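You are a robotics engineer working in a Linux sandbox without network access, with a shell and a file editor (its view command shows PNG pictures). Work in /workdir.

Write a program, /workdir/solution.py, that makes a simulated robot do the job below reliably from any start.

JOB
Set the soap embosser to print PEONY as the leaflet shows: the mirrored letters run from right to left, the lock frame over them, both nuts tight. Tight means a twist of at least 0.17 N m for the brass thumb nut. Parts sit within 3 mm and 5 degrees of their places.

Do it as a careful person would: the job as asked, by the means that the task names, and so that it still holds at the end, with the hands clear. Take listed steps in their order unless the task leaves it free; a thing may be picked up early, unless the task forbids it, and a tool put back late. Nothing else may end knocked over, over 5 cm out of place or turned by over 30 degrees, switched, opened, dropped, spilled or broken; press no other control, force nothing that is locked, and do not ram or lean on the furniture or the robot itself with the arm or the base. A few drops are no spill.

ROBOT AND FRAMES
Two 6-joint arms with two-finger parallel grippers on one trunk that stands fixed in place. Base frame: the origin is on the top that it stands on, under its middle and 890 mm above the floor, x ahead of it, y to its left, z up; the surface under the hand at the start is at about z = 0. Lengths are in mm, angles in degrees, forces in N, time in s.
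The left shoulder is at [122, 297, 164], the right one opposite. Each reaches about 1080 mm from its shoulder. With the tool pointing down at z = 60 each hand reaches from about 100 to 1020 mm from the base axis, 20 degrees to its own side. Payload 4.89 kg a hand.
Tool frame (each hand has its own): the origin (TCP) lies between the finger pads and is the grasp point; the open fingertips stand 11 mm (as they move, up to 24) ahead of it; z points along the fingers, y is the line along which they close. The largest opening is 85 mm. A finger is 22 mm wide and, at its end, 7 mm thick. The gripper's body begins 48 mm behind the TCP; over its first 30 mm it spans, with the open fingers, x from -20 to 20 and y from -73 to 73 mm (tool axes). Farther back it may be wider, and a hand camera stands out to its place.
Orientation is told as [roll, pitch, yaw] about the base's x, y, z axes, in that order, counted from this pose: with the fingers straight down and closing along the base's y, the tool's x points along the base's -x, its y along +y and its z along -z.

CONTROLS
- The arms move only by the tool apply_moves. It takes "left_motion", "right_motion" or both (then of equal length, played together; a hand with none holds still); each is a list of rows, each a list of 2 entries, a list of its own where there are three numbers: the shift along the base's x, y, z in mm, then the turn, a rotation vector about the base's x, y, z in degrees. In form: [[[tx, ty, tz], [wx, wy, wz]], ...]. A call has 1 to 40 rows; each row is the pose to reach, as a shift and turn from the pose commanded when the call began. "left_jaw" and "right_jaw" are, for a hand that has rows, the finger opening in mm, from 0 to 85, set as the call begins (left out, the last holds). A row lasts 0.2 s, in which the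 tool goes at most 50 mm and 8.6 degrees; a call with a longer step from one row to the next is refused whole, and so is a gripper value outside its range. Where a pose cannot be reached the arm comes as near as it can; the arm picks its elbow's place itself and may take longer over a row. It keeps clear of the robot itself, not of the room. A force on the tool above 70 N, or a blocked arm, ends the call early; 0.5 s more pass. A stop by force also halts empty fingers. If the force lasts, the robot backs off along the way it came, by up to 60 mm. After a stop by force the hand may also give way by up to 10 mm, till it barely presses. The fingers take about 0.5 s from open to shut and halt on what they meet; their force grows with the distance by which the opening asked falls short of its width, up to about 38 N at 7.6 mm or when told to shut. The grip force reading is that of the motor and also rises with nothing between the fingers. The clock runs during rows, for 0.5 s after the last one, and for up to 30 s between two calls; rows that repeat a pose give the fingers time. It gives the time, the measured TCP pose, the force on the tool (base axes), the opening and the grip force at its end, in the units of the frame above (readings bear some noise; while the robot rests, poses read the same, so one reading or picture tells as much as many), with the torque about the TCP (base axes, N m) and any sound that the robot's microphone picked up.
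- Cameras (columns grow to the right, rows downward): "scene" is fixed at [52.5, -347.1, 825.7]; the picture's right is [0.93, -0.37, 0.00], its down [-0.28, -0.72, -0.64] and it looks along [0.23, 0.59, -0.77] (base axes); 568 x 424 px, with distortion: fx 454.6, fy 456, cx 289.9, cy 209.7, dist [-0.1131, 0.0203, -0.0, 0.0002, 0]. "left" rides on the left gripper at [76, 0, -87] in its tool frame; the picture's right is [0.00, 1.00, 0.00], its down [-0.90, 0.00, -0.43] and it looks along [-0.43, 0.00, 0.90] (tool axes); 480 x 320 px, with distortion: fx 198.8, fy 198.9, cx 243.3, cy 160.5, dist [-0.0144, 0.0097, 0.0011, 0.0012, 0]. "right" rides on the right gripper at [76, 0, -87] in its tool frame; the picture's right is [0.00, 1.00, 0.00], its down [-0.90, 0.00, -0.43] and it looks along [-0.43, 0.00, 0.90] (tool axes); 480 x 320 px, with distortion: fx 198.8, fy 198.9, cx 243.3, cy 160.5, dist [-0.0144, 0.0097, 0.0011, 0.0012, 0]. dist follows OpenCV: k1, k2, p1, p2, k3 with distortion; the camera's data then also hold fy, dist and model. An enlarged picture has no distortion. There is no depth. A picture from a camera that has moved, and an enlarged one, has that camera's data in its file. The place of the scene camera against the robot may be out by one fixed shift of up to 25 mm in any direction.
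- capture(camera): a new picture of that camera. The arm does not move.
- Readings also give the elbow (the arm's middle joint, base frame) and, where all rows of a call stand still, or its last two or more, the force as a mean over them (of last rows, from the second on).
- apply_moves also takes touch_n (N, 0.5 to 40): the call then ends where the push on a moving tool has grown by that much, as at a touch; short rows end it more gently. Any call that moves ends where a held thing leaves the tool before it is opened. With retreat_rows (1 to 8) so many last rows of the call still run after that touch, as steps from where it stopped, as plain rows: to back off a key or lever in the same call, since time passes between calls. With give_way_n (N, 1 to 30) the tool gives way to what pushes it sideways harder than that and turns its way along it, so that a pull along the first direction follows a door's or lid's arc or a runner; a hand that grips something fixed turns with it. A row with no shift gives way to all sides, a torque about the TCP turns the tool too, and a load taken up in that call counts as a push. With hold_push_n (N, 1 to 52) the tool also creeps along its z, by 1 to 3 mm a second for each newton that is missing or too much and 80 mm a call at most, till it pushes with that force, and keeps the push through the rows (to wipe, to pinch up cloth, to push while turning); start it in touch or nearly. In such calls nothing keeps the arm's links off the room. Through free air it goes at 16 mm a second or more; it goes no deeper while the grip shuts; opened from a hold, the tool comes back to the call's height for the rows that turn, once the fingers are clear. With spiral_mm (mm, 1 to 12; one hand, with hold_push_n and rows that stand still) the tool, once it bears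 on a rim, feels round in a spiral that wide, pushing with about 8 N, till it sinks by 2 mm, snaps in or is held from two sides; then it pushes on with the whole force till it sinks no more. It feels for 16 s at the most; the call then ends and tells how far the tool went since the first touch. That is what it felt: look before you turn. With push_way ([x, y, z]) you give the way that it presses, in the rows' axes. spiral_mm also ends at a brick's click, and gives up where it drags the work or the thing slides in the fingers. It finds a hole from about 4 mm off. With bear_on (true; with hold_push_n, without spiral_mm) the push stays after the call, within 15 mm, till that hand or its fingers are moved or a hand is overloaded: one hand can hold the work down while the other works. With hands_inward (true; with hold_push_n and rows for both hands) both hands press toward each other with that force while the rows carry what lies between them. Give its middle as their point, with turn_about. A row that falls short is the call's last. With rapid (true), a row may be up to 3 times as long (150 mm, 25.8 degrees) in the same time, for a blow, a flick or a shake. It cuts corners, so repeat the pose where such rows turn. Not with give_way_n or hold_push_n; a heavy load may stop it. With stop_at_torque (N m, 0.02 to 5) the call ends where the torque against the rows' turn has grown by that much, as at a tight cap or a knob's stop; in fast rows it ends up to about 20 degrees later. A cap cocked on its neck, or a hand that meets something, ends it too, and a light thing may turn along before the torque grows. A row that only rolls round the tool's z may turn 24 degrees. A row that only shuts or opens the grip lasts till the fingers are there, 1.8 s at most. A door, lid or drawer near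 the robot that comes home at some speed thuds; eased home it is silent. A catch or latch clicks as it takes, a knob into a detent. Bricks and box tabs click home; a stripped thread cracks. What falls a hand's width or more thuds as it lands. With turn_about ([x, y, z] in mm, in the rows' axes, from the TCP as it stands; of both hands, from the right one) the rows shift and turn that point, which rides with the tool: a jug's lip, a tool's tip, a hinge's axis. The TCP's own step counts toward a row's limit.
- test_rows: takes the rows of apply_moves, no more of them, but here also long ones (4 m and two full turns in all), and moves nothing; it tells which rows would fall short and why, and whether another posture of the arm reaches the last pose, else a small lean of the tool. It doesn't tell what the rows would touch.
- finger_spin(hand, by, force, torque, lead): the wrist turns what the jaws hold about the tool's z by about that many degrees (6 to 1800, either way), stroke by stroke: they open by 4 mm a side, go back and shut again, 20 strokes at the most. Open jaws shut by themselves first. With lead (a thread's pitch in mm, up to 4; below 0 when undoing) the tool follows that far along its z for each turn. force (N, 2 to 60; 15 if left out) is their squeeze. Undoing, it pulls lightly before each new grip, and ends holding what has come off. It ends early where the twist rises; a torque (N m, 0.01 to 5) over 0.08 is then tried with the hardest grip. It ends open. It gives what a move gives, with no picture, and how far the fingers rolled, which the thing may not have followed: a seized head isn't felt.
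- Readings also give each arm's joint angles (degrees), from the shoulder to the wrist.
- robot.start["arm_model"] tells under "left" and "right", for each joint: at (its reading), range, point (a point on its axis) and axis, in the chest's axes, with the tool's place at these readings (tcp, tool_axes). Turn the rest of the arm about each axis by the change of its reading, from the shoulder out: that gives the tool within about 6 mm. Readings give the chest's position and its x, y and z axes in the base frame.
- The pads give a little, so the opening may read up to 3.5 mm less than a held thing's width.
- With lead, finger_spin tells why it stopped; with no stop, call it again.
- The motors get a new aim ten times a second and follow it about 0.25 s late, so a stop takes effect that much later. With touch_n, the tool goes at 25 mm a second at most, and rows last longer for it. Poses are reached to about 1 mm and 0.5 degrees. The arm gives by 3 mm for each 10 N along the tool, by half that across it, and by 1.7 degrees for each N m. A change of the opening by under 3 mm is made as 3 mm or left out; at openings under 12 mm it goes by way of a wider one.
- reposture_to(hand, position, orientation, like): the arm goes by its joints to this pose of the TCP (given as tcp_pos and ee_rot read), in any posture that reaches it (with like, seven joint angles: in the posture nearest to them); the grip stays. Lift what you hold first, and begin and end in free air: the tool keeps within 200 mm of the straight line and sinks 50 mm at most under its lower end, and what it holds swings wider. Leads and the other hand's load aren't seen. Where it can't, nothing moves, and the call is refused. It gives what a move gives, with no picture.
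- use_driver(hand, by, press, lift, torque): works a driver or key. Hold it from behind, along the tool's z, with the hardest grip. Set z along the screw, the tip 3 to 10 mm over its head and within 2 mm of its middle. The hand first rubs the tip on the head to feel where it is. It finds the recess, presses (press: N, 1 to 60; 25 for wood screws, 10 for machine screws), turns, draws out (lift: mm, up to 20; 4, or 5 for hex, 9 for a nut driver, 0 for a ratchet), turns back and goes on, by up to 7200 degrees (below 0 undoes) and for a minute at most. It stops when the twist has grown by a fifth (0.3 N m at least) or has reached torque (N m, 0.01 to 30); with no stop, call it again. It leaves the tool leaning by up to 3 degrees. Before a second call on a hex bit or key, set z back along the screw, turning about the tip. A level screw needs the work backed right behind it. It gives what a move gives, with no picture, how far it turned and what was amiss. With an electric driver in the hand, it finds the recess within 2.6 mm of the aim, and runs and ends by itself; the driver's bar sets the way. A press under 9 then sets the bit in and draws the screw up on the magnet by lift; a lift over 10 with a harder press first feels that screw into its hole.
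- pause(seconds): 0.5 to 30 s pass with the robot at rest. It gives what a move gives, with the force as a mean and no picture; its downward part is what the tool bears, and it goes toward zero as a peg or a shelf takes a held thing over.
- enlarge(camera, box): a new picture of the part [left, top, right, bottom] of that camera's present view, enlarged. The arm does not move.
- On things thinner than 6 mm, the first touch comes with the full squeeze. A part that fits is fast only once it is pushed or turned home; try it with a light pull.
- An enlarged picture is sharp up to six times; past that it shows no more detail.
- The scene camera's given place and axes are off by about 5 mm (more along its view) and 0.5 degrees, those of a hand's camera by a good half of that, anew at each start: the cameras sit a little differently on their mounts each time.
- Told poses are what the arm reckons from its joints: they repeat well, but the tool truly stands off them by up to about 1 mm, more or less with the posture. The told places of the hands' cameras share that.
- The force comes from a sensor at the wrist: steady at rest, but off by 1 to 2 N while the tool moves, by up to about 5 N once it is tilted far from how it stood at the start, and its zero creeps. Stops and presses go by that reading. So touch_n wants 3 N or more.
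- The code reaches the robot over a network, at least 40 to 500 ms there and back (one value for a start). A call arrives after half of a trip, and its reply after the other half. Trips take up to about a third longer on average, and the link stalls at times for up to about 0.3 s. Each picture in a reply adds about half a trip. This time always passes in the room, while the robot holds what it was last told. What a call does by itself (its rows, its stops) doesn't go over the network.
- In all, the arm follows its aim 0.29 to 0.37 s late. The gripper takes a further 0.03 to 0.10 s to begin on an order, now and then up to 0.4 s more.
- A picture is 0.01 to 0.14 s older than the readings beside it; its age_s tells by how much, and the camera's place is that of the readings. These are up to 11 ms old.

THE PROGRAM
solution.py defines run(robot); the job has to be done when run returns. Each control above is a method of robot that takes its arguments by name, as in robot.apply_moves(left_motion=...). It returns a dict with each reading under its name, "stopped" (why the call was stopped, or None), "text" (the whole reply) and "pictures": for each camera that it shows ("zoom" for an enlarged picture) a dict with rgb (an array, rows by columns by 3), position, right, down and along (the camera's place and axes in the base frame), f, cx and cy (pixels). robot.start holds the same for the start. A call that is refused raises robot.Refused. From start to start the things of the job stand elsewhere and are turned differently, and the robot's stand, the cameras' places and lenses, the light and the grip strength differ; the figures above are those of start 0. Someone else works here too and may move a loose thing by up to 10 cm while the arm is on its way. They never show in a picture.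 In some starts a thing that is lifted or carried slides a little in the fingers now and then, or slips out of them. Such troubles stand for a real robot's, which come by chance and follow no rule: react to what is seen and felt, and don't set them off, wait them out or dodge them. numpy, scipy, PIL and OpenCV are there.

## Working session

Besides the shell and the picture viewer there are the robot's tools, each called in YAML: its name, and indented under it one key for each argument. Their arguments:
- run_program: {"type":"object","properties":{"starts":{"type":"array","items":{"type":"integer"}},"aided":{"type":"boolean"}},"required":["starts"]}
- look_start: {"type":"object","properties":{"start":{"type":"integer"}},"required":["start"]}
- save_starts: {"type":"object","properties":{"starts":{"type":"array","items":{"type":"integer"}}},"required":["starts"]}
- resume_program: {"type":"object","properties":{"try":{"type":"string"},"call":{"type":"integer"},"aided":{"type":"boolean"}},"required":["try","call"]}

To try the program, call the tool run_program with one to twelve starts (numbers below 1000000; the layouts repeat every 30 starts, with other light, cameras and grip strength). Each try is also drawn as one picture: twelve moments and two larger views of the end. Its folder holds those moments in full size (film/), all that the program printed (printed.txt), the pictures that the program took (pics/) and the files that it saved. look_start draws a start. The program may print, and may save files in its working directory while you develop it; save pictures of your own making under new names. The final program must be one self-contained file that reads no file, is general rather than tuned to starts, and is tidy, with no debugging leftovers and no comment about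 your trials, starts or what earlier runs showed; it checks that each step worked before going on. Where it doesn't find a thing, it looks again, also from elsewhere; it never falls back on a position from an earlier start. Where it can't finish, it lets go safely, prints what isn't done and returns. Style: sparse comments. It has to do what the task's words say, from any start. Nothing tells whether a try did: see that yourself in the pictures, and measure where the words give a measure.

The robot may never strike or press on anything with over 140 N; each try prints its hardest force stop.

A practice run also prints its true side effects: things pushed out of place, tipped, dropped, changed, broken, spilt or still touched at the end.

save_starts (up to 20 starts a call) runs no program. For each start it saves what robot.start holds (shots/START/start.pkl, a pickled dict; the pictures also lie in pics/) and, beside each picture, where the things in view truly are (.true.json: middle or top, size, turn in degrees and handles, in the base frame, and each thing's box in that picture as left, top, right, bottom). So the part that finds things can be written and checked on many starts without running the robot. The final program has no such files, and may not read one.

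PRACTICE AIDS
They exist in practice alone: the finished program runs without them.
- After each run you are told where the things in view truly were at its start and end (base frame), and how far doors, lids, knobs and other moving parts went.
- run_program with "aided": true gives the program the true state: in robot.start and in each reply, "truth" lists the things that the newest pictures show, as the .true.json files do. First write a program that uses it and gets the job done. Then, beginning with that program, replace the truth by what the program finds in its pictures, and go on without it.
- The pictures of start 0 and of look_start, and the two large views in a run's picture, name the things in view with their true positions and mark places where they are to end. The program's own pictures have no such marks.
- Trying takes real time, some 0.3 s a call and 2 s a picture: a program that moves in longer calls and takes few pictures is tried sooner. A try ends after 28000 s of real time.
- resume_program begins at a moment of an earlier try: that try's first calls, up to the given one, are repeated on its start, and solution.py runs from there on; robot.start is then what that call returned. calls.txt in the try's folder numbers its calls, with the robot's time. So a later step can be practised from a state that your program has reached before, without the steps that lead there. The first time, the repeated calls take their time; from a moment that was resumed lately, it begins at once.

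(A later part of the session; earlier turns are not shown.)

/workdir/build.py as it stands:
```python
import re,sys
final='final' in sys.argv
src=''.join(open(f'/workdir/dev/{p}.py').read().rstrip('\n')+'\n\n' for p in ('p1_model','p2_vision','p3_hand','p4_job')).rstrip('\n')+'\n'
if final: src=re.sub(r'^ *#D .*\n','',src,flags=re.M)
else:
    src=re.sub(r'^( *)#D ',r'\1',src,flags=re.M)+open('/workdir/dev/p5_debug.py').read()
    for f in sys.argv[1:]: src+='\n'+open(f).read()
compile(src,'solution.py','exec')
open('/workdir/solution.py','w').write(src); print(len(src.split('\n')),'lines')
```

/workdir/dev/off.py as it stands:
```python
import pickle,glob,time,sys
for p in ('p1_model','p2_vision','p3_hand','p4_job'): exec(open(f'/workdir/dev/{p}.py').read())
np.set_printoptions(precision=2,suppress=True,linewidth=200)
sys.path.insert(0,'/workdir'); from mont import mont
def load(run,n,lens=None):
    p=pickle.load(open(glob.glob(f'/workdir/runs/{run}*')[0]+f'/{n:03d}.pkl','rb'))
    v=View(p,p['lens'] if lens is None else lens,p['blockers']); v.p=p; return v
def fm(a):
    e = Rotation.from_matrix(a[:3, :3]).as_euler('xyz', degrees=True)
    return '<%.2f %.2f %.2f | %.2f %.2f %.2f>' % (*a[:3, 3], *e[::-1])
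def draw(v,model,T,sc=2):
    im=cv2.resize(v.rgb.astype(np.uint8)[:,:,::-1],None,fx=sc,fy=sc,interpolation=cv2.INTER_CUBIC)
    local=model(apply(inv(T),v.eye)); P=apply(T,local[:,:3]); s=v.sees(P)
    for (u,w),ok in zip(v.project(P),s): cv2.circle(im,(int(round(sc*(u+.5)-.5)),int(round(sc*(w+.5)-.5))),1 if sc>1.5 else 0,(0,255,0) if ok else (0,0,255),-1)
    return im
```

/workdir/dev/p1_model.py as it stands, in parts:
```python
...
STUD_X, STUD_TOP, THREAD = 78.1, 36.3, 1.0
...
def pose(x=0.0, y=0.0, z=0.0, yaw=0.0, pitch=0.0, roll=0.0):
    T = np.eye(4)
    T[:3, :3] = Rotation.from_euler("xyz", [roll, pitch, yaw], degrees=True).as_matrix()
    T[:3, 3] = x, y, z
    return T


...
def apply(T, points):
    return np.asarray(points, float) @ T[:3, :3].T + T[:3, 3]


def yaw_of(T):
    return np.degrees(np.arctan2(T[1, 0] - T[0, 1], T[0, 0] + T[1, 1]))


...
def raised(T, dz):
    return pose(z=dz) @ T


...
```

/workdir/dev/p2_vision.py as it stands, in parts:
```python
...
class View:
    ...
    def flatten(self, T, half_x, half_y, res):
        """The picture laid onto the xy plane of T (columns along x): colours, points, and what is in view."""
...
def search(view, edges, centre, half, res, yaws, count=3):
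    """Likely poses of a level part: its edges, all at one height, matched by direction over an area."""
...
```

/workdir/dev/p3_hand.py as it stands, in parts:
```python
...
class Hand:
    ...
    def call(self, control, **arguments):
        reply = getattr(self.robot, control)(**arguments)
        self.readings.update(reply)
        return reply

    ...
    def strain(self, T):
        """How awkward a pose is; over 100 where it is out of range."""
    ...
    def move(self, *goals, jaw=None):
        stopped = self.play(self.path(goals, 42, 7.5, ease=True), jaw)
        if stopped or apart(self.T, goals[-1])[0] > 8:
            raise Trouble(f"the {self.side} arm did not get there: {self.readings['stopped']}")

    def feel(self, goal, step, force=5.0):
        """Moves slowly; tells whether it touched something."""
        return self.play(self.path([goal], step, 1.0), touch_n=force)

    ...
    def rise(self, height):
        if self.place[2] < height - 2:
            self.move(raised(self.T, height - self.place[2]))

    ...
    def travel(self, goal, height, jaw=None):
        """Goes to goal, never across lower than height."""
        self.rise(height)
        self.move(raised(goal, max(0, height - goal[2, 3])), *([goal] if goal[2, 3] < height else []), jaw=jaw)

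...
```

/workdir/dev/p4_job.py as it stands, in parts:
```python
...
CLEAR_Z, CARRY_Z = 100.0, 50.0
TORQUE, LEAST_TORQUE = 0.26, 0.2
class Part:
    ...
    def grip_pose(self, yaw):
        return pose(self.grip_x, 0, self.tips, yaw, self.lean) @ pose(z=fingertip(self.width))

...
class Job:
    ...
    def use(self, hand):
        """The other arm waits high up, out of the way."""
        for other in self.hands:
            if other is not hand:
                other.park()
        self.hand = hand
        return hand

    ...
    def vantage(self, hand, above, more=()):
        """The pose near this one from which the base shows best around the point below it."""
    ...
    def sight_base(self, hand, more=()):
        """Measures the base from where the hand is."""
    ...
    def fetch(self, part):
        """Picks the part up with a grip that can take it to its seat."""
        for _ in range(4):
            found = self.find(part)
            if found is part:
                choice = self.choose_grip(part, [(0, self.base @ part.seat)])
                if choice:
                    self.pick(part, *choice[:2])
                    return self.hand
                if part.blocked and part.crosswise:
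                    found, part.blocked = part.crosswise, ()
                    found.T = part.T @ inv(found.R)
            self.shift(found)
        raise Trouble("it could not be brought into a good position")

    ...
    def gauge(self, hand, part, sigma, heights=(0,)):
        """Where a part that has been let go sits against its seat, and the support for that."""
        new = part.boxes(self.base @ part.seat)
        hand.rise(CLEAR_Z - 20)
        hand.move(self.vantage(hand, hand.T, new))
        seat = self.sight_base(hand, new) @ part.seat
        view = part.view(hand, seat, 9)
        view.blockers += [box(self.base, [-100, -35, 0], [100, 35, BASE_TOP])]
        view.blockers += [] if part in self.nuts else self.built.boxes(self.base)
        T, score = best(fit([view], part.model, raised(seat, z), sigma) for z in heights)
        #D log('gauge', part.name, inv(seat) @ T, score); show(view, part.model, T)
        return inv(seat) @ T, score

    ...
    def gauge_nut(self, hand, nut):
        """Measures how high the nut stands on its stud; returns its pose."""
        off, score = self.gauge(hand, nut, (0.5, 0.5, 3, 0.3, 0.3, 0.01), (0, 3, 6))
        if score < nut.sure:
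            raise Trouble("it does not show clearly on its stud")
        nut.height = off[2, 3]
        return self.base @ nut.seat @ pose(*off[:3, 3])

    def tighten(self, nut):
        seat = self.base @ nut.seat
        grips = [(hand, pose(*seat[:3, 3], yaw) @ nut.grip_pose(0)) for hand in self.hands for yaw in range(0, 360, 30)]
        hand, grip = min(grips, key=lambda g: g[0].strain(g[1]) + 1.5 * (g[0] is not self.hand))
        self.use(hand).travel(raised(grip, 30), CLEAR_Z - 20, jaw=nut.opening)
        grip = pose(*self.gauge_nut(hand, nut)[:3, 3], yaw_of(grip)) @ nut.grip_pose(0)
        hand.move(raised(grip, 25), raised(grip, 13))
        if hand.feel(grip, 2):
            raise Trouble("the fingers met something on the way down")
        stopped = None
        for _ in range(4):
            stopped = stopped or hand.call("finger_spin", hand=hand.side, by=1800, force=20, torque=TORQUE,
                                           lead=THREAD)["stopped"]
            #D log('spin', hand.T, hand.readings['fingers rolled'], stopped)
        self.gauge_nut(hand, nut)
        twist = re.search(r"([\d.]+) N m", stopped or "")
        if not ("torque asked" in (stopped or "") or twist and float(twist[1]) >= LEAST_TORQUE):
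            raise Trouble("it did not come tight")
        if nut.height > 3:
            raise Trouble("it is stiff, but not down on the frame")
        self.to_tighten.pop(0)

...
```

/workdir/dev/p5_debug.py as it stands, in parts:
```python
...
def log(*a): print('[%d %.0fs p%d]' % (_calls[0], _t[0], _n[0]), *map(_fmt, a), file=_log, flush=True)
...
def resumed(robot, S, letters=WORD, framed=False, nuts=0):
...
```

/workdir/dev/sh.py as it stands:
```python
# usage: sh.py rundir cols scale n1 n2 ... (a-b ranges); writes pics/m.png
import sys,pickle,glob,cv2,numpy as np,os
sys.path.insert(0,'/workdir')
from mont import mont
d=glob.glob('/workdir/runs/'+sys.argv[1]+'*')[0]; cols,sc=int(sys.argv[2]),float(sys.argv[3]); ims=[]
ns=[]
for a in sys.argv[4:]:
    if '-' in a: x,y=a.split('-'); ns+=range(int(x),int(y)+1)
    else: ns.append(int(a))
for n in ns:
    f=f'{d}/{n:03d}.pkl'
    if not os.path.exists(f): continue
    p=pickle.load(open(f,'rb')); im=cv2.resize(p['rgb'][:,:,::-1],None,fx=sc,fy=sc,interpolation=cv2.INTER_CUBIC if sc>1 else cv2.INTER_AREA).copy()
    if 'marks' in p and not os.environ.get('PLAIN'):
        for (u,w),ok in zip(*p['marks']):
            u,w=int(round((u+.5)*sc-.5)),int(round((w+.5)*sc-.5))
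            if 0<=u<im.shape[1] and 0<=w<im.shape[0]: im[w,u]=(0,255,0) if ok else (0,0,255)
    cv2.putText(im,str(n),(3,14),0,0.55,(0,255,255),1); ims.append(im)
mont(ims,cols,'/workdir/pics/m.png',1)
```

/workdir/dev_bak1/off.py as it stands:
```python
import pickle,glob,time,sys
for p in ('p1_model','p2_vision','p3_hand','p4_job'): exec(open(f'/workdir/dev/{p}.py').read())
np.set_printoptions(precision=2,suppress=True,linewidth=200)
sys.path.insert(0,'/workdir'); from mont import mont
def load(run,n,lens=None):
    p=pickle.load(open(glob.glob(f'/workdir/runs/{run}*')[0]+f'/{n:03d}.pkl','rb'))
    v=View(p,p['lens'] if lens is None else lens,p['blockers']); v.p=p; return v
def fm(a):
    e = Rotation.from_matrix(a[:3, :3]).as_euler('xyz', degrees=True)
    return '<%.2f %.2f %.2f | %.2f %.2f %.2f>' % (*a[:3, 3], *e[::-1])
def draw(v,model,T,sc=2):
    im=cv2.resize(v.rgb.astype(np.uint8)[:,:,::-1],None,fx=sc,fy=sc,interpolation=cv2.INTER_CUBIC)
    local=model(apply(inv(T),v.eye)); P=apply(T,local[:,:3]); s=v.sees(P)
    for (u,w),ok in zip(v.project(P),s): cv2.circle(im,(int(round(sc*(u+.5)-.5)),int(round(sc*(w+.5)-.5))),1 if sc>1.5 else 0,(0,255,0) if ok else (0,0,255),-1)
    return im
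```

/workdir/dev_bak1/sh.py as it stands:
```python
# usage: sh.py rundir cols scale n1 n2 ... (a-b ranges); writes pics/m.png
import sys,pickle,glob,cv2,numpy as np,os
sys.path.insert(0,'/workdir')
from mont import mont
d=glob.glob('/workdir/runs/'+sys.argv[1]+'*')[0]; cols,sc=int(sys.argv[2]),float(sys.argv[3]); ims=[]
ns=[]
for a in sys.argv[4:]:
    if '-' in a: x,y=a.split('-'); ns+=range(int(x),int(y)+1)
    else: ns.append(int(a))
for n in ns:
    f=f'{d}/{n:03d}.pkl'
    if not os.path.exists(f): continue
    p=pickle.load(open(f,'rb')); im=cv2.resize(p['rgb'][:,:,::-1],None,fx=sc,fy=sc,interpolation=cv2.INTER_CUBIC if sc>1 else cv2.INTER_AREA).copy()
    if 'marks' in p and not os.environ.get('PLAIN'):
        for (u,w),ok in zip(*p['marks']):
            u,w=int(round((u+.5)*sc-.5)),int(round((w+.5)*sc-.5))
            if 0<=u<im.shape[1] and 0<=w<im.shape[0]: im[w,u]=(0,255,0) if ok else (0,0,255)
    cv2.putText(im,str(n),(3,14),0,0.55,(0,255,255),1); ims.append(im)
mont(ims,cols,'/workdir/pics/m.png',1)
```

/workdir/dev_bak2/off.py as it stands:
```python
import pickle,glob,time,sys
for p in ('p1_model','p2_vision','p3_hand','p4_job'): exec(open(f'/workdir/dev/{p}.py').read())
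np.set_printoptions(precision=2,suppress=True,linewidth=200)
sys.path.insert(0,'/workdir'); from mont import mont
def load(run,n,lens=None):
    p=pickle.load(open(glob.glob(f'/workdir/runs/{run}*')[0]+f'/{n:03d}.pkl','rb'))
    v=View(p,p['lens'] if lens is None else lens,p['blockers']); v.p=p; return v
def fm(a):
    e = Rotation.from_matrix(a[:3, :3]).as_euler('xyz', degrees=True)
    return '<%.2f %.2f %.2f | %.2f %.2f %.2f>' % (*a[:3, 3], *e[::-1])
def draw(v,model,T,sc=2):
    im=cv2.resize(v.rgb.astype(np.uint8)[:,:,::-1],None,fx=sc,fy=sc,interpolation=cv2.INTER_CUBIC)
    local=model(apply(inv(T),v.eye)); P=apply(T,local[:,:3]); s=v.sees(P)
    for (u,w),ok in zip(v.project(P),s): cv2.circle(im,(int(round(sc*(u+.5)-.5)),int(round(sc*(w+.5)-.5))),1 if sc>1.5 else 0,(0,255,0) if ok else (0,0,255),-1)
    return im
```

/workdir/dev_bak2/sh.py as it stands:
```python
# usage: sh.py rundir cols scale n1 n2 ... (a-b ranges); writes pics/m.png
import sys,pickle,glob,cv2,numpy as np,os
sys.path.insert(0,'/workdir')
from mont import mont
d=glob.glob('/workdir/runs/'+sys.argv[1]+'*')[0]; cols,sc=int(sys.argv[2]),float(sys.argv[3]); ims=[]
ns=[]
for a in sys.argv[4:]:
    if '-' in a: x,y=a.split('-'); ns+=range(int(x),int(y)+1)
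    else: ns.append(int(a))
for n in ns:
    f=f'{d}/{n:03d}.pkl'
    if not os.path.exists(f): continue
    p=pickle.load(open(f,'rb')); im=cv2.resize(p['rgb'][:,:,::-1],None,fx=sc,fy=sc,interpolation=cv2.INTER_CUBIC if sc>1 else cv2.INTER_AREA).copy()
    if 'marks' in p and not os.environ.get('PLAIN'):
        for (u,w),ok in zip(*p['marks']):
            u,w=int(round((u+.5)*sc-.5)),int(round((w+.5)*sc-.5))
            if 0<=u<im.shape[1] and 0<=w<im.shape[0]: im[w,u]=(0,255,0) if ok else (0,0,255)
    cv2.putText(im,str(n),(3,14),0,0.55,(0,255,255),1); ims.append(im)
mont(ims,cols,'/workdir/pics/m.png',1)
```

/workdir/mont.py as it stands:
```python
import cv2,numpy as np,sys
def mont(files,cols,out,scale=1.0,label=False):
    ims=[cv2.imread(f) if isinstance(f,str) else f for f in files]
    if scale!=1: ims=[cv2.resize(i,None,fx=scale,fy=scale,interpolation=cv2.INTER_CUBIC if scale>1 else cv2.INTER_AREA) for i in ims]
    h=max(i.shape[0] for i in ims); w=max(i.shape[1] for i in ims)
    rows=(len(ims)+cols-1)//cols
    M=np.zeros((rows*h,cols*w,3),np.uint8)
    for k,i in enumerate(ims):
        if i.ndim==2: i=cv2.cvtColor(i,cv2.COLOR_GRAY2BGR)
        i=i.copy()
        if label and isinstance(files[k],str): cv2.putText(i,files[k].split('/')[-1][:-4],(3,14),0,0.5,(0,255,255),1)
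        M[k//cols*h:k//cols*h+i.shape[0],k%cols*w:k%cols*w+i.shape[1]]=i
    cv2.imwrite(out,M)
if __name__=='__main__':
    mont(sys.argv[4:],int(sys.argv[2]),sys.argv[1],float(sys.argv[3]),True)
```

run_program:
  starts: [0,2,3]

```text
start 0: the program ran to its end; ended at 937 s after 297 calls; force stops 0; side effects: none; picture: runs/027_start0/film.png
truly, at the start (base frame, mm): embosser base middle [273.0, 97.0, 18.0], turned -159.0 degrees; letter p block middle [344.0, 330.0, 21.0], turned -86.0 degrees; letter e block middle [289.0, 413.0, 21.0], turned 25.0 degrees; letter o block middle [275.0, 337.0, 21.0], turned -45.0 degrees; letter n block middle [337.0, 465.0, 21.0], turned 176.0 degrees; letter y block middle [339.0, 378.0, 21.0], turned -82.0 degrees; lock frame middle [352.0, -109.0, 19.0], turned -78.0 degrees; brass thumb nut middle [255.0, -88.0, 16.0], turned -78.0 degrees; brass thumb nut middle [299.0, -94.0, 16.0], turned -155.0 degrees; letter t block middle [334.0, 426.0, 21.0], turned -88.0 degrees; soap embosser leaflet middle [588.0, 263.0, 133.0], turned -77.0 degrees; letter board middle [296.0, 398.0, 4.0], turned -84.0 degrees; letter m block middle [249.0, 465.0, 21.0], turned -81.0 degrees; letter l block middle [259.0, 370.0, 21.0], turned -82.0 degrees; soap loaf middle [579.0, -61.0, 49.0], turned 14.0 degrees; lock frame board middle [313.0, -117.0, 8.0], turned -78.0 degrees
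truly, at the end (base frame, mm): embosser base middle [273.0, 95.0, 18.0], turned -158.0 degrees; letter p block middle [242.0, 83.0, 27.0], turned -158.0 degrees; letter e block middle [258.0, 89.0, 27.0], turned -158.0 degrees; letter o block middle [273.0, 95.0, 27.0], turned -158.0 degrees; letter n block middle [289.0, 102.0, 27.0], turned 22.0 degrees; letter y block middle [305.0, 108.0, 27.0], turned -159.0 degrees; lock frame middle [273.0, 95.0, 25.0], turned -158.0 degrees; brass thumb nut middle [346.0, 124.0, 37.0], turned 169.0 degrees; brass thumb nut middle [201.0, 67.0, 36.0], turned 138.0 degrees
The embosser is set to PEONY and both nuts are tight.

start 2: the program ran to its end; ended at 913 s after 343 calls; force stops 0; side effects: none; picture: runs/027_start2/film.png
truly, at the start (base frame, mm): embosser base middle [354.0, 12.0, 18.0], turned 84.0 degrees; letter p block middle [344.0, 229.0, 21.0], turned -89.0 degrees; letter e block middle [297.0, 347.0, 21.0], turned -28.0 degrees; letter o block middle [305.0, 238.0, 21.0], turned 28.0 degrees; letter n block middle [337.0, 373.0, 21.0], turned -84.0 degrees; letter y block middle [342.0, 277.0, 21.0], turned -85.0 degrees; lock frame middle [348.0, -254.0, 19.0], turned -88.0 degrees; brass thumb nut middle [257.0, -217.0, 16.0], turned -88.0 degrees; brass thumb nut middle [275.0, -312.0, 16.0], turned -117.0 degrees; soap embosser leaflet middle [532.0, 200.0, 133.0], turned -86.0 degrees; soap loaf middle [579.0, -161.0, 49.0], turned 14.0 degrees; soap loaf middle [608.0, -254.0, 49.0], turned 14.0 degrees; letter t block middle [339.0, 325.0, 21.0], turned -91.0 degrees; letter board middle [301.0, 299.0, 4.0], turned -87.0 degrees; letter l block middle [262.0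, 273.0, 21.0], turned -85.0 degrees; letter m block middle [257.0, 369.0, 21.0], turned -84.0 degrees
truly, at the end (base frame, mm): embosser base middle [352.0, 12.0, 18.0], turned 83.0 degrees; letter p block middle [348.0, -22.0, 27.0], turned -97.0 degrees; letter e block middle [350.0, -5.0, 27.0], turned -97.0 degrees; letter o block middle [352.0, 12.0, 27.0], turned -97.0 degrees; letter n block middle [354.0, 29.0, 27.0], turned 83.0 degrees; letter y block middle [356.0, 46.0, 27.0], turned -97.0 degrees; lock frame middle [352.0, 11.0, 25.0], turned 83.0 degrees; brass thumb nut middle [343.0, -66.0, 36.0], turned 110.0 degrees; brass thumb nut middle [361.0, 89.0, 37.0], turned 136.0 degrees
While setting the letter O: it slipped out of the fingers
While setting the letter O: it slipped out of the fingers
While setting the letter O: the left arm did not get there: stopped in row 1 (left hand): the held thing left the tool; the commanded pose is now the measured one
While setting the letter O: it slipped out of the fingers
The embosser is set to PEONY and both nuts are tight.

start 3: the program ran to its end; ended at 758 s after 273 calls; force stops 0; side effects: none; picture: runs/027_start3/film.png
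truly, at the start (base frame, mm): embosser base middle [268.0, -15.0, 18.0], turned -33.0 degrees; letter p block middle [364.0, 125.0, 21.0], turned -64.0 degrees; letter e block middle [302.0, 272.0, 21.0], turned 156.0 degrees; letter o block middle [265.0, 123.0, 21.0], turned -92.0 degrees; letter n block middle [345.0, 267.0, 21.0], turned -87.0 degrees; letter y block middle [305.0, 125.0, 21.0], turned 176.0 degrees; lock frame middle [351.0, -356.0, 19.0], turned -91.0 degrees; brass thumb nut middle [295.0, -294.0, 16.0], turned -149.0 degrees; brass thumb nut middle [294.0, -365.0, 16.0], turned -140.0 degrees; soap embosser leaflet middle [585.0, 68.0, 133.0], turned -87.0 degrees; soap loaf middle [579.0, -261.0, 49.0], turned 14.0 degrees; soap loaf middle [608.0, -354.0, 49.0], turned 14.0 degrees; letter t block middle [345.0, 219.0, 21.0], turned -94.0 degrees; letter board middle [305.0, 195.0, 4.0], turned -90.0 degrees; lock frame board middle [311.0, -355.0, 8.0], turned -91.0 degrees; letter m block middle [265.0, 267.0, 21.0], turned -87.0 degrees
truly, at the end (base frame, mm): embosser base middle [266.0, -18.0, 18.0], turned -33.0 degrees; letter p block middle [294.0, -36.0, 27.0], turned -33.0 degrees; letter e block middle [280.0, -27.0, 27.0], turned -33.0 degrees; letter o block middle [266.0, -18.0, 27.0], turned -33.0 degrees; letter n block middle [252.0, -8.0, 27.0], turned -33.0 degrees; letter y block middle [238.0, 1.0, 27.0], turned -33.0 degrees; lock frame middle [266.0, -17.0, 25.0], turned -33.0 degrees; brass thumb nut middle [331.0, -60.0, 36.0], turned 89.0 degrees; brass thumb nut middle [201.0, 25.0, 37.0], turned 167.0 degrees
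truly, parts that move: soap box flap turns from 0 (shut) to 135 (open) degrees: 135 at the start, 135 to 135 on the way, 135 at the end
The embosser is set to PEONY and both nuts are tight.
```

```bash
cd /workdir && for s in 0 2 3; do echo == $s; grep -E "TROUBLE|STOPPED|SOUND|spin|gauge|spiral|LOOSE|end, cpu" runs/027_start$s/log.txt | cut -c1-170; done
```

```text
== 0
[49 116s p19] gauge letter P <-0.05 0.16 -0.00 | 0.61 0.05 -0.02> 0.94
[90 220s p32] gauge letter E <-0.37 0.28 -0.08 | 0.11 -0.12 -0.01> 0.95
[114 284s p39] gauge letter O <0.13 0.21 0.02 | 0.39 -0.06 0.01> 0.97
[139 341s p46] gauge letter N <-0.17 -0.27 -0.08 | 0.18 0.04 -0.02> 0.94
[165 394s p53] gauge letter Y <-0.16 0.35 -0.03 | -0.60 -0.09 -0.01> 0.97
[191 458s p60] gauge lock frame <-0.03 0.44 0.10 | 0.24 -0.06 -0.03> 0.96
[244 574s p72] gauge nut at the P end <0.46 0.03 5.29 | -0.00 0.04 -0.06> 0.93
[247 644s p72] spin <200.70 67.10 60.50 | -89.30 -0.40 -0.70> 1050.00 None
[248 706s p72] spin <200.60 67.20 57.60 | -89.20 0.20 -0.40> 900.00 None
[249 741s p72] STOPPED finger_spin the twist at the wrist rose to the torque asked for <200.80 66.70 57.00 | 62.80 0.20 0.30> 37.20
[249 741s p72] spin <200.80 66.70 57.00 | 62.80 0.20 0.30> 252.00 the twist at the wrist rose to the torque asked for
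[249 741s p72] spin <200.80 66.70 57.00 | 62.80 0.20 0.30> 252.00 the twist at the wrist rose to the torque asked for
[253 744s p74] gauge nut at the P end <0.39 0.26 -0.83 | -0.00 0.07 -0.07> 0.96
[257 749s p76] gauge nut at the Y end <0.06 0.36 5.14 | -0.00 0.03 -0.08> 0.96
[260 819s p76] spin <345.10 124.20 59.00 | -100.00 0.40 0.70> 1060.00 None
[261 881s p76] spin <345.90 124.00 57.20 | -54.60 -0.60 -0.30> 674.00 None
[262 896s p76] STOPPED finger_spin the twist at the wrist rose to the torque asked for <346.10 124.10 57.20 | -26.90 -0.40 -0.50> 37.20
[262 896s p76] spin <346.10 124.10 57.20 | -26.90 -0.40 -0.50> 31.00 the twist at the wrist rose to the torque asked for
[262 896s p76] spin <346.10 124.10 57.20 | -26.90 -0.40 -0.50> 31.00 the twist at the wrist rose to the torque asked for
[266 898s p78] gauge nut at the Y end <0.04 -0.16 0.33 | 0.00 0.02 0.01> 0.90
[270 906s p80] gauge nut at the P end <0.44 0.25 -0.68 | -0.00 0.09 -0.05> 0.96
[273 923s p80] STOPPED finger_spin the twist at the wrist rose to the torque asked for <200.80 67.40 57.10 | 59.70 0.00 0.00> 36.40
[273 923s p80] spin <200.80 67.40 57.10 | 59.70 0.00 0.00> 0.00 the twist at the wrist rose to the torque asked for
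[273 923s p80] spin <200.80 67.40 57.10 | 59.70 0.00 0.00> 0.00 the twist at the wrist rose to the torque asked for
[273 923s p80] spin <200.80 67.40 57.10 | 59.70 0.00 0.00> 0.00 the twist at the wrist rose to the torque asked for
[273 923s p80] spin <200.80 67.40 57.10 | 59.70 0.00 0.00> 0.00 the twist at the wrist rose to the torque asked for
[277 926s p82] gauge nut at the P end <0.42 0.20 -0.73 | -0.00 0.08 -0.07> 0.96
[279 937s p82] end, cpu 32.11
== 2
[54 108s p20] gauge letter P <0.19 -0.33 0.04 | -0.02 0.02 -0.14> 0.94
[80 149s p27] gauge letter E <0.54 0.24 0.02 | -0.17 0.08 -0.09> 0.85
[92 174s p30] STOPPED apply_moves stopped in row 14 (left hand): the held thing left the tool; the commanded pose is now the measured one <329.70 119.50 84.10 | -37.20 -0
[92 174s p30] TROUBLE it slipped out of the fingers
[106 194s p36] TROUBLE it slipped out of the fingers
[108 194s p37] STOPPED apply_moves stopped in row 1 (left hand): the held thing left the tool; the commanded pose is now the measured one <320.20 150.80 84.30 | -19.80 0.
[108 194s p37] TROUBLE the left arm did not get there: stopped in row 1 (left hand): the held thing left the tool; the commanded pose is now the measured one
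[144 275s p50] STOPPED apply_moves stopped in row 5 (right hand): the held thing left the tool; the commanded pose is now the measured one <308.40 77.50 83.70 | 84.40 -0.
[144 275s p50] TROUBLE it slipped out of the fingers
[169 318s p58] spiral <-0.40 -0.59 0.11 | -0.44 -0.61 0.39> [1.1, -0.8, 0.5] stopped in row 3 (right hand): it sank and bears again, or is held from two sides; the comman
[174 322s p60] gauge letter O <-0.57 -0.34 -0.25 | 0.15 -0.19 -0.03> 0.97
[197 374s p67] gauge letter N <-0.00 -0.48 -0.04 | 0.08 0.00 -0.12> 0.89
[219 413s p74] gauge letter Y <-0.49 -0.45 -0.05 | 0.03 0.07 -0.10> 0.87
[243 469s p81] gauge lock frame <0.55 0.46 0.04 | 0.27 -0.37 -0.04> 0.91
[293 555s p93] gauge nut at the P end <0.51 0.00 6.32 | 0.00 0.09 0.04> 0.79
[296 623s p93] spin <344.40 -65.40 60.30 | -119.50 -0.10 0.80> 1050.00 None
[297 684s p93] spin <343.80 -65.50 57.90 | -119.40 -0.20 -0.50> 900.00 None
[298 719s p93] STOPPED finger_spin the twist at the wrist rose to the torque asked for <342.70 -65.40 56.40 | 34.40 0.40 -0.20> 37.10
[298 719s p93] spin <342.70 -65.40 56.40 | 34.40 0.40 -0.20> 252.00 the twist at the wrist rose to the torque asked for
[298 719s p93] spin <342.70 -65.40 56.40 | 34.40 0.40 -0.20> 252.00 the twist at the wrist rose to the torque asked for
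[302 721s p95] gauge nut at the P end <0.43 0.06 -0.64 | 0.00 0.09 0.01> 0.94
[306 725s p97] gauge nut at the Y end <0.16 -0.17 5.60 | 0.00 0.03 0.07> 0.92
[309 792s p97] spin <361.50 89.50 61.20 | -100.70 0.50 -0.60> 1030.00 None
[310 855s p97] spin <360.60 89.10 58.70 | -80.80 0.50 0.10> 700.00 None
[311 878s p97] STOPPED finger_spin the twist at the wrist rose to the torque asked for <361.10 88.30 58.60 | 115.00 -0.60 0.00> 37.70
[311 878s p97] spin <361.10 88.30 58.60 | 115.00 -0.60 0.00> 44.00 the twist at the wrist rose to the torque asked for
[311 878s p97] spin <361.10 88.30 58.60 | 115.00 -0.60 0.00> 44.00 the twist at the wrist rose to the torque asked for
[315 880s p99] gauge nut at the Y end <0.26 -0.49 0.54 | -0.00 -0.03 0.06> 0.96
[319 886s p101] gauge nut at the P end <0.46 -0.05 1.09 | 0.00 0.07 0.03> 0.73
[322 902s p101] STOPPED finger_spin the twist at the wrist rose to the torque asked for <341.70 -66.10 59.60 | 30.10 0.00 0.10> 37.70
[322 902s p101] spin <341.70 -66.10 59.60 | 30.10 0.00 0.10> 0.00 the twist at the wrist rose to the torque asked for
[322 902s p101] spin <341.70 -66.10 59.60 | 30.10 0.00 0.10> 0.00 the twist at the wrist rose to the torque asked for
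[322 902s p101] spin <341.70 -66.10 59.60 | 30.10 0.00 0.10> 0.00 the twist at the wrist rose to the torque asked for
[322 902s p101] spin <341.70 -66.10 59.60 | 30.10 0.00 0.10> 0.00 the twist at the wrist rose to the torque asked for
[326 905s p103] gauge nut at the P end <0.55 0.00 0.94 | 0.00 0.06 0.03> 0.72
[328 913s p103] end, cpu 52.30
== 3
[50 99s p19] gauge letter P <0.43 -0.24 0.13 | 0.17 0.07 0.03> 0.95
[72 144s p26] gauge letter E <-0.02 0.27 0.05 | -0.40 0.08 0.06> 0.85
[102 193s p35] gauge letter O <0.28 -0.24 0.16 | 0.12 0.12 -0.00> 0.97
[120 230s p40] spiral <-0.42 0.68 0.40 | -0.07 -0.82 -0.11> [0.7, -1.7, 0.6] stopped in row 3 (left hand): it sank and bears again, or is held from two sides; the command
[125 234s p42] gauge letter N <-0.05 0.24 -0.04 | -0.16 0.02 0.03> 0.97
[145 288s p47] spiral <1.22 0.12 0.13 | -0.13 -0.32 -0.51> [0.3, -0.4, 0.8] stopped in row 3 (right hand): it sank and bears again, or is held from two sides; the command
[150 292s p49] gauge letter Y <0.33 0.33 0.14 | -0.19 0.07 0.03> 0.94
[176 334s p56] gauge lock frame <0.11 0.80 0.28 | 0.08 0.07 0.01> 0.96
[228 417s p68] gauge nut at the P end <0.02 -0.18 5.79 | -0.00 -0.04 0.07> 0.96
[231 484s p68] spin <333.20 -57.80 59.70 | -120.10 0.30 1.00> 1050.00 None
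[232 544s p68] spin <332.50 -59.50 57.20 | -110.10 0.10 0.40> 890.00 None
[233 578s p68] STOPPED finger_spin the twist at the wrist rose to the torque asked for <332.40 -59.50 56.00 | 43.50 -0.20 -0.50> 36.40
[233 578s p68] spin <332.40 -59.50 56.00 | 43.50 -0.20 -0.50> 255.00 the twist at the wrist rose to the torque asked for
[233 578s p68] spin <332.40 -59.50 56.00 | 43.50 -0.20 -0.50> 255.00 the twist at the wrist rose to the torque asked for
[237 580s p70] gauge nut at the P end <-0.08 -0.17 -0.29 | -0.00 -0.02 0.05> 0.96
[241 584s p72] gauge nut at the Y end <-0.08 -0.13 5.49 | -0.00 -0.02 0.04> 0.96
[244 651s p72] spin <202.40 26.70 59.30 | -100.20 0.20 -0.20> 1060.00 None
[245 710s p72] spin <201.20 26.00 57.20 | -55.40 0.40 0.40> 675.00 None
[246 724s p72] STOPPED finger_spin the twist at the wrist rose to the torque asked for <201.00 25.30 57.20 | -28.70 0.10 0.30> 37.20
[246 724s p72] spin <201.00 25.30 57.20 | -28.70 0.10 0.30> 27.00 the twist at the wrist rose to the torque asked for
[246 724s p72] spin <201.00 25.30 57.20 | -28.70 0.10 0.30> 27.00 the twist at the wrist rose to the torque asked for
[250 726s p74] gauge nut at the Y end <-0.79 0.04 2.19 | -0.00 -0.15 0.02> 0.66
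[254 731s p76] gauge nut at the P end <0.13 -0.16 -0.14 | 0.00 0.01 0.04> 0.96
[257 748s p76] STOPPED finger_spin the twist at the wrist rose to the torque asked for <333.00 -60.10 57.50 | 11.30 0.00 0.00> 37.60
[257 748s p76] spin <333.00 -60.10 57.50 | 11.30 0.00 0.00> 9.00 the twist at the wrist rose to the torque asked for
[257 748s p76] spin <333.00 -60.10 57.50 | 11.30 0.00 0.00> 9.00 the twist at the wrist rose to the torque asked for
[257 748s p76] spin <333.00 -60.10 57.50 | 11.30 0.00 0.00> 9.00 the twist at the wrist rose to the torque asked for
[257 748s p76] spin <333.00 -60.10 57.50 | 11.30 0.00 0.00> 9.00 the twist at the wrist rose to the torque asked for
[261 750s p78] gauge nut at the P end <0.25 -0.33 0.02 | 0.00 0.02 0.05> 0.94
[263 758s p78] end, cpu 33.87
```

View /workdir/runs/027_start2/film.png

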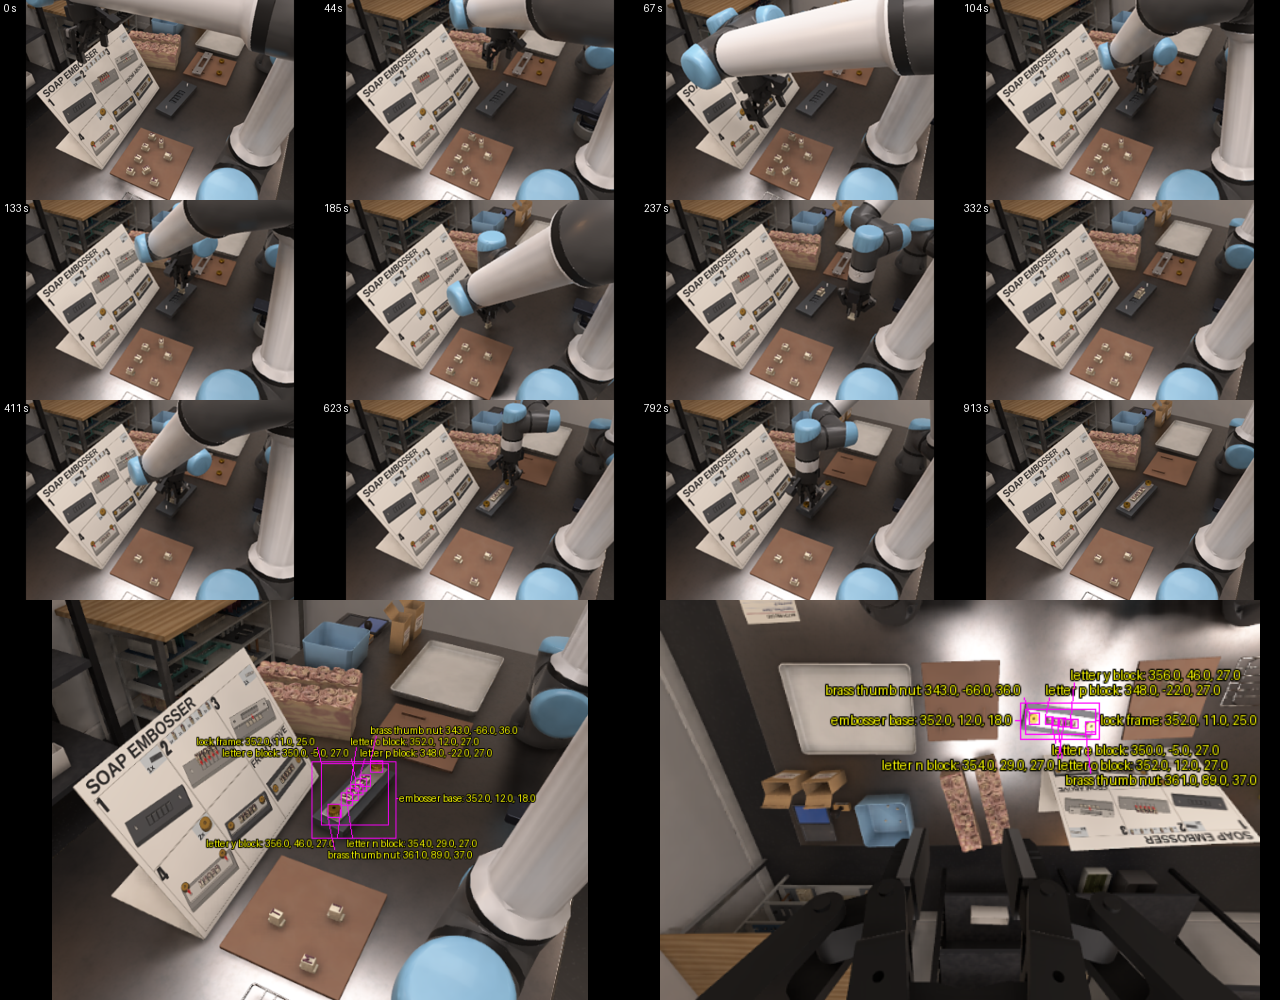

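```bash
cd /workdir && ls pics | head -50; ls runs | head -30 | tr '\n' ' '; ls runs/001*/ runs/001*/pics | head -40; grep -h '"name": "embosser base"' -A12 shots/2/pics/*scene*.true.json 2>/dev/null | tr -d ' \n' | cut -c1-400; for s in $(seq 0 29); do python - <<E
import json,glob
for f in glob.glob('/workdir/shots/$s/**/*.true.json',recursive=True):
    d=json.load(open(f)); d=d if isinstance(d,list) else d.get('things',d)
    b=[t for t in d if t['name']=='embosser base']
    if b: print($s,round(b[0]['yaw']),end='; '); break
E
done
```

```text
b.png
m.png
m1.png
002_start1 004_start3 005_start3 006_start3 007_start3 008_start3 009_start1 010_start5 011_start3 012_start3 013_start3 014_start3 015_start3 016_start3 017_start3 018_start3 019_start3 020_start3 021_start3 022_start3 023_start3 024_start3 025_start0 025_start1 025_start2 025_start4 026_start1 027_start0 027_start2 027_start3 {"time_s":0.0,"things":[{"name":"embosserbase","centre":[354.0,12.0,18.0],"size":[200.0,70.0,36.0],"yaw":84.0,"tilt":0,"foot_top_z":[0.0,36.0],"box":[274,171,362,252]},{"name":"letterpblock","centre":[344.0,229.0,21.0],"size":[14.0,26.0,27.0],"yaw":-89.0,"tilt":0,"foot_top_z":[8.0,35.0],"box":[259,280,276,300]},{"name":"lettereblock","centre":[297.0,347.0,21.0],"size":[14.0,26.0,27.0],"yaw":-28.0,
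0 -159; 1 23; 2 84; 3 -33; 4 82; 5 -95; 6 -80; 7 -154; 8 110; 9 -105; 10 -127; 11 173; 12 10; 13 60; 14 -174; 15 -107; 16 120; 17 -110; 18 37; 19 -156; 20 161; 21 -27; 22 -117; 23 4; 24 -127; 25 160; 26 41; 27 -43; 28 148; 29 -127; ls: cannot access 'runs/001*/': No such file or directory
ls: cannot access 'runs/001*/pics': No such file or directory
```

```bash
cd /workdir && ls runs/002_start1 runs/002_start1/pics | head -40 | tr '\n' ' '; ls runs/004_start3/pics | head -30 | tr '\n' ' '; PLAIN=1 python dev/sh.py 027_start2 3 0.9 4 5 102
```

```text
runs/002_start1: pics  runs/002_start1/pics: 000_left.json 000_left.png 000_right.json 000_right.png 000_scene.json 000_scene.png 000_left.json 000_left.png 000_right.json 000_right.png 000_scene.json 000_scene.png 003_left.json 003_left.png 005_zoom.json 005_zoom.png 006_zoom.json 006_zoom.png 007_zoom.json 007_zoom.png 009_left.json 009_left.png 010_zoom.json 010_zoom.png 013_left.json 013_left.png 014_zoom.json 014_zoom.png 017_right.json 017_right.png 018_zoom.json 018_zoom.png 
```

View /workdir/pics/m.png

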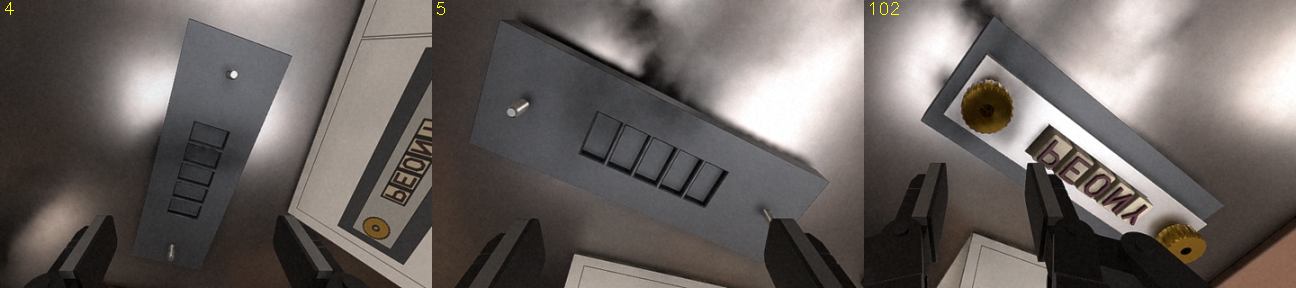

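```bash
cd /workdir && cat > /tmp/a.py <<'E'
exec(open('/workdir/dev/off.py').read())
rows=[]
def face(views,T,hx,hy):
    best_=None
    for v in views:
        c=apply(inv(T),v.eye); 
        if c[2]<=5: continue
        f,p,s=v.flatten(T,hx,hy,0.4); q=s.mean()*c[2]/norm(c)
        if best_ is None or q>best_[0]: best_=(q,f*s[...,None])
    return np.clip(best_[1]*1.5,0,255).astype(np.uint8)[::-1,:,::-1] if best_ else np.zeros((int(hy/.4)*2+1,int(hx/.4)*2+1,3),np.uint8)
cols=[]
for run,B in (('027_start2',pose(354,12,0,84)),('027_start3',pose(268,-15,0,-33))):
    vs=[load(run,n) for n in range(1,14)]
    top=face(vs,B@pose(z=20),104,39)
    s1=face(vs,B@pose(0,-35,10,0,0,90),104,13); s2=face(vs,B@pose(0,35,10,180,0,90),104,13)
    e1=face(vs,B@pose(100,0,10,90,0,90),51,13); e2=face(vs,B@pose(-100,0,10,-90,0,90),51,13)
    e=np.hstack([e1,e2]); e=np.pad(e,((0,0),(0,top.shape[1]-e.shape[1]),(0,0)))
    cols.append(np.vstack([top,s1,s2,e]))
cv2.imwrite('/workdir/pics/m.png',np.hstack(cols))
E
python /tmp/a.py
```

```text
(no output)
```

View /workdir/pics/m.png

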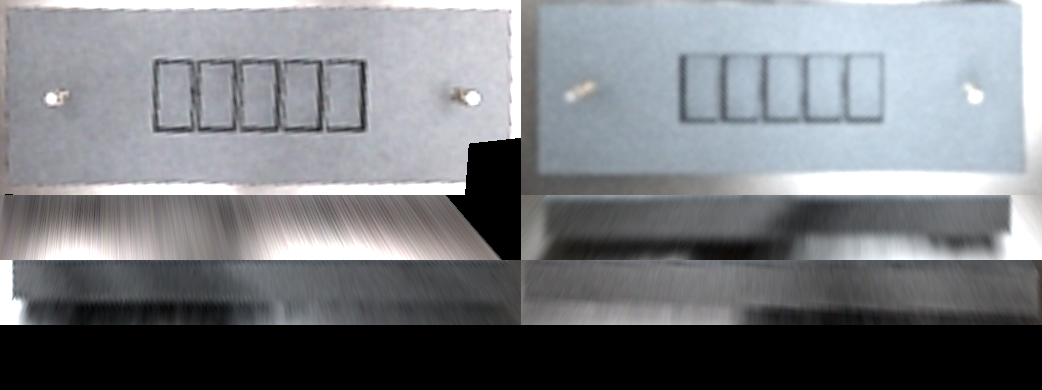

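```bash
cd /workdir && python dev/sh.py 027_start3 3 0.9 72 74 76 && cp pics/m.png pics/m1.png && python dev/sh.py 027_start2 3 0.9 93 101 103 && python -c "
import cv2,numpy as np
cv2.imwrite('pics/m.png',np.vstack([cv2.imread('pics/m1.png'),cv2.imread('pics/m.png')]))"
```

```text
(no output)
```

View /workdir/pics/m.png

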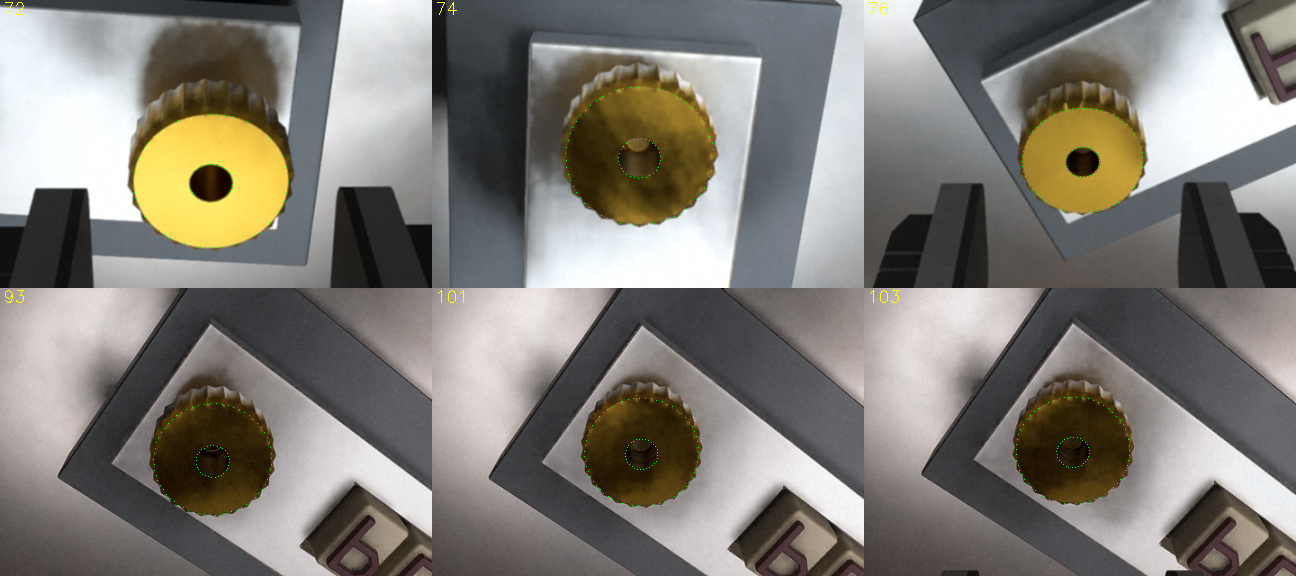

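```bash
cd /workdir && ls -l --time-style=full-iso runs/027_start*/log.txt runs/027_start*/film.png runs/027_start*/001.pkl | awk '{print $7,$9}'; python - <<'E'
p='dev/p4_job.py'; s=open(p).read()
def rep(a,b):
    global s
    assert s.count(a)==1,(s.count(a),a); s=s.replace(a,b)
rep('''        hand.rise(CLEAR_Z - 20)
        hand.move(self.vantage(hand, hand.T, new))
        seat = self.sight_base(hand, new) @ part.seat
        view = part.view(hand, seat, 9)
''','''        hand.rise(CLEAR_Z - 20)
        view = part.view(hand, self.base @ part.seat, 12)
        hand.move(self.vantage(hand, hand.T, new))
        seat = self.sight_base(hand, new) @ part.seat
''')
rep('''        stopped = None
        for _ in range(4):
            stopped = stopped or hand.call("finger_spin", hand=hand.side, by=1800, force=20, torque=TORQUE,
                                           lead=THREAD)["stopped"]
            #D log('spin', hand.T, hand.readings['fingers rolled'], stopped)
        self.gauge_nut(hand, nut)
        twist = re.search(r"([\\d.]+) N m", stopped or "")
        if not ("torque asked" in (stopped or "") or twist and float(twist[1]) >= LEAST_TORQUE):
''','''        for _ in range(4):
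            why = hand.call("finger_spin", hand=hand.side, by=1800, force=20, torque=TORQUE, lead=THREAD)["stopped"]
            #D log('spin', hand.T, hand.readings['fingers rolled'], why)
            if why:
                break
        self.gauge_nut(hand, nut)
        twist = re.search(r"([\\d.]+) N m", why or "")
        if not ("torque asked" in (why or "") or twist and float(twist[1]) >= LEAST_TORQUE):
''')
open(p,'w').write(s)
E
grep STATE runs/027_start3/log.txt | tail -1; sed -n 255,266p runs/027_start3/calls.txt | cut -c1-150
cat > dev/x_tq.py <<'E'
def run(robot):
    S=STATE
    j=resumed(robot,S,framed=True,nuts=2)
    def spin(hand,by,tq):
        r=hand.call("finger_spin", hand=hand.side, by=by, force=20, torque=tq, lead=THREAD if by>0 else -THREAD)
        log('SPIN',by,tq,'rolled',r['fingers rolled'],r['stopped'],hand.gap,[(t['yaw'],t['centre']) for t in (r.get('truth') or []) if 'nut' in t['name']]); 
    for nut,plan in ((j.nuts[1],[(-20,0.17),(-20,0.2),(-20,0.23),(-20,0.26),(-20,0.3)]),(j.nuts[0],[(90,0.3),(90,0.35),(90,0.4),(90,0.5),(90,0.6),(90,0.8)])):
        seat = j.base @ nut.seat
        grips = [(hand, pose(*seat[:3, 3], yaw) @ nut.grip_pose(0)) for hand in j.hands for yaw in range(0, 360, 30)]
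        hand, grip = min(grips, key=lambda g: g[0].strain(g[1]) + 1.5 * (g[0] is not j.hand))
        for by,tq in plan:
            j.use(hand).travel(raised(grip, 30), CLEAR_Z - 20, jaw=nut.opening)
            g = pose(*j.gauge_nut(hand, nut)[:3, 3], yaw_of(grip)) @ nut.grip_pose(0)
            log('truth',[(t['name'][:8],t['yaw']) for t in (hand.readings.get('truth') or []) if 'nut' in t['name'] or 'base' in t['name']])
            hand.move(raised(g, 25), raised(g, 13)); hand.feel(g,2)
            spin(hand,by,tq); hand.grip(36); hand.rise(80)
        j.gauge_nut(hand, nut)
        log('truth',[(t['name'][:8],t['yaw']) for t in (hand.readings.get('truth') or []) if 'nut' in t['name'] or 'base' in t['name']])
E
S=$(grep STATE runs/027_start3/log.txt | tail -1 | sed 's/.*STATE //'); python - "$S" <<'E'
import sys
s=open('/workdir/dev/x_tq.py').read().replace('S=STATE','S='+sys.argv[1]); open('/workdir/dev/x_tq.py','w').write(s)
E
python build.py dev/x_tq.py; tail -4 runs/027_start3/calls.txt | cut -c1-150
```

```text
18:29:12.802076341 runs/027_start0/001.pkl
00:00:00.000000000 runs/027_start0/film.png
18:59:48.299251407 runs/027_start0/log.txt
18:29:11.248646354 runs/027_start2/001.pkl
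00:00:00.000000000 runs/027_start2/film.png
18:59:07.773846892 runs/027_start2/log.txt
18:29:12.872792607 runs/027_start3/001.pkl
00:00:00.000000000 runs/027_start3/film.png
18:55:45.259494023 runs/027_start3/log.txt
[261 750s p78] STATE {'lens': [[-3.525, 0.48, -7.475, 0.132, 0.013, 0.103, 0.022, -0.28, -0.613], [-0.383, -1.868, 5.841, -0.134, -0.148, -0.066, -0.188, -0.096, -0.091]], 'axis': [[60.0, -420.1], [60.0, 419.9]], 'parked': [False, True], 'hand': 0, 'base': [266.67, -17.22, 0, -33.01]}
255 710.2 s finger_spin
256 724.3 s finger_spin
257 725.3 s apply_moves
258 726.5 s apply_moves
259 726.7 s enlarge
260 727.1 s enlarge
261 730.4 s apply_moves
262 731.4 s apply_moves
263 731.6 s enlarge
264 732.0 s enlarge
265 733.3 s apply_moves
266 735.5 s apply_moves
1319 lines
270 750.0 s enlarge
271 750.4 s enlarge
272 751.7 s apply_moves
273 757.9 s apply_moves
```

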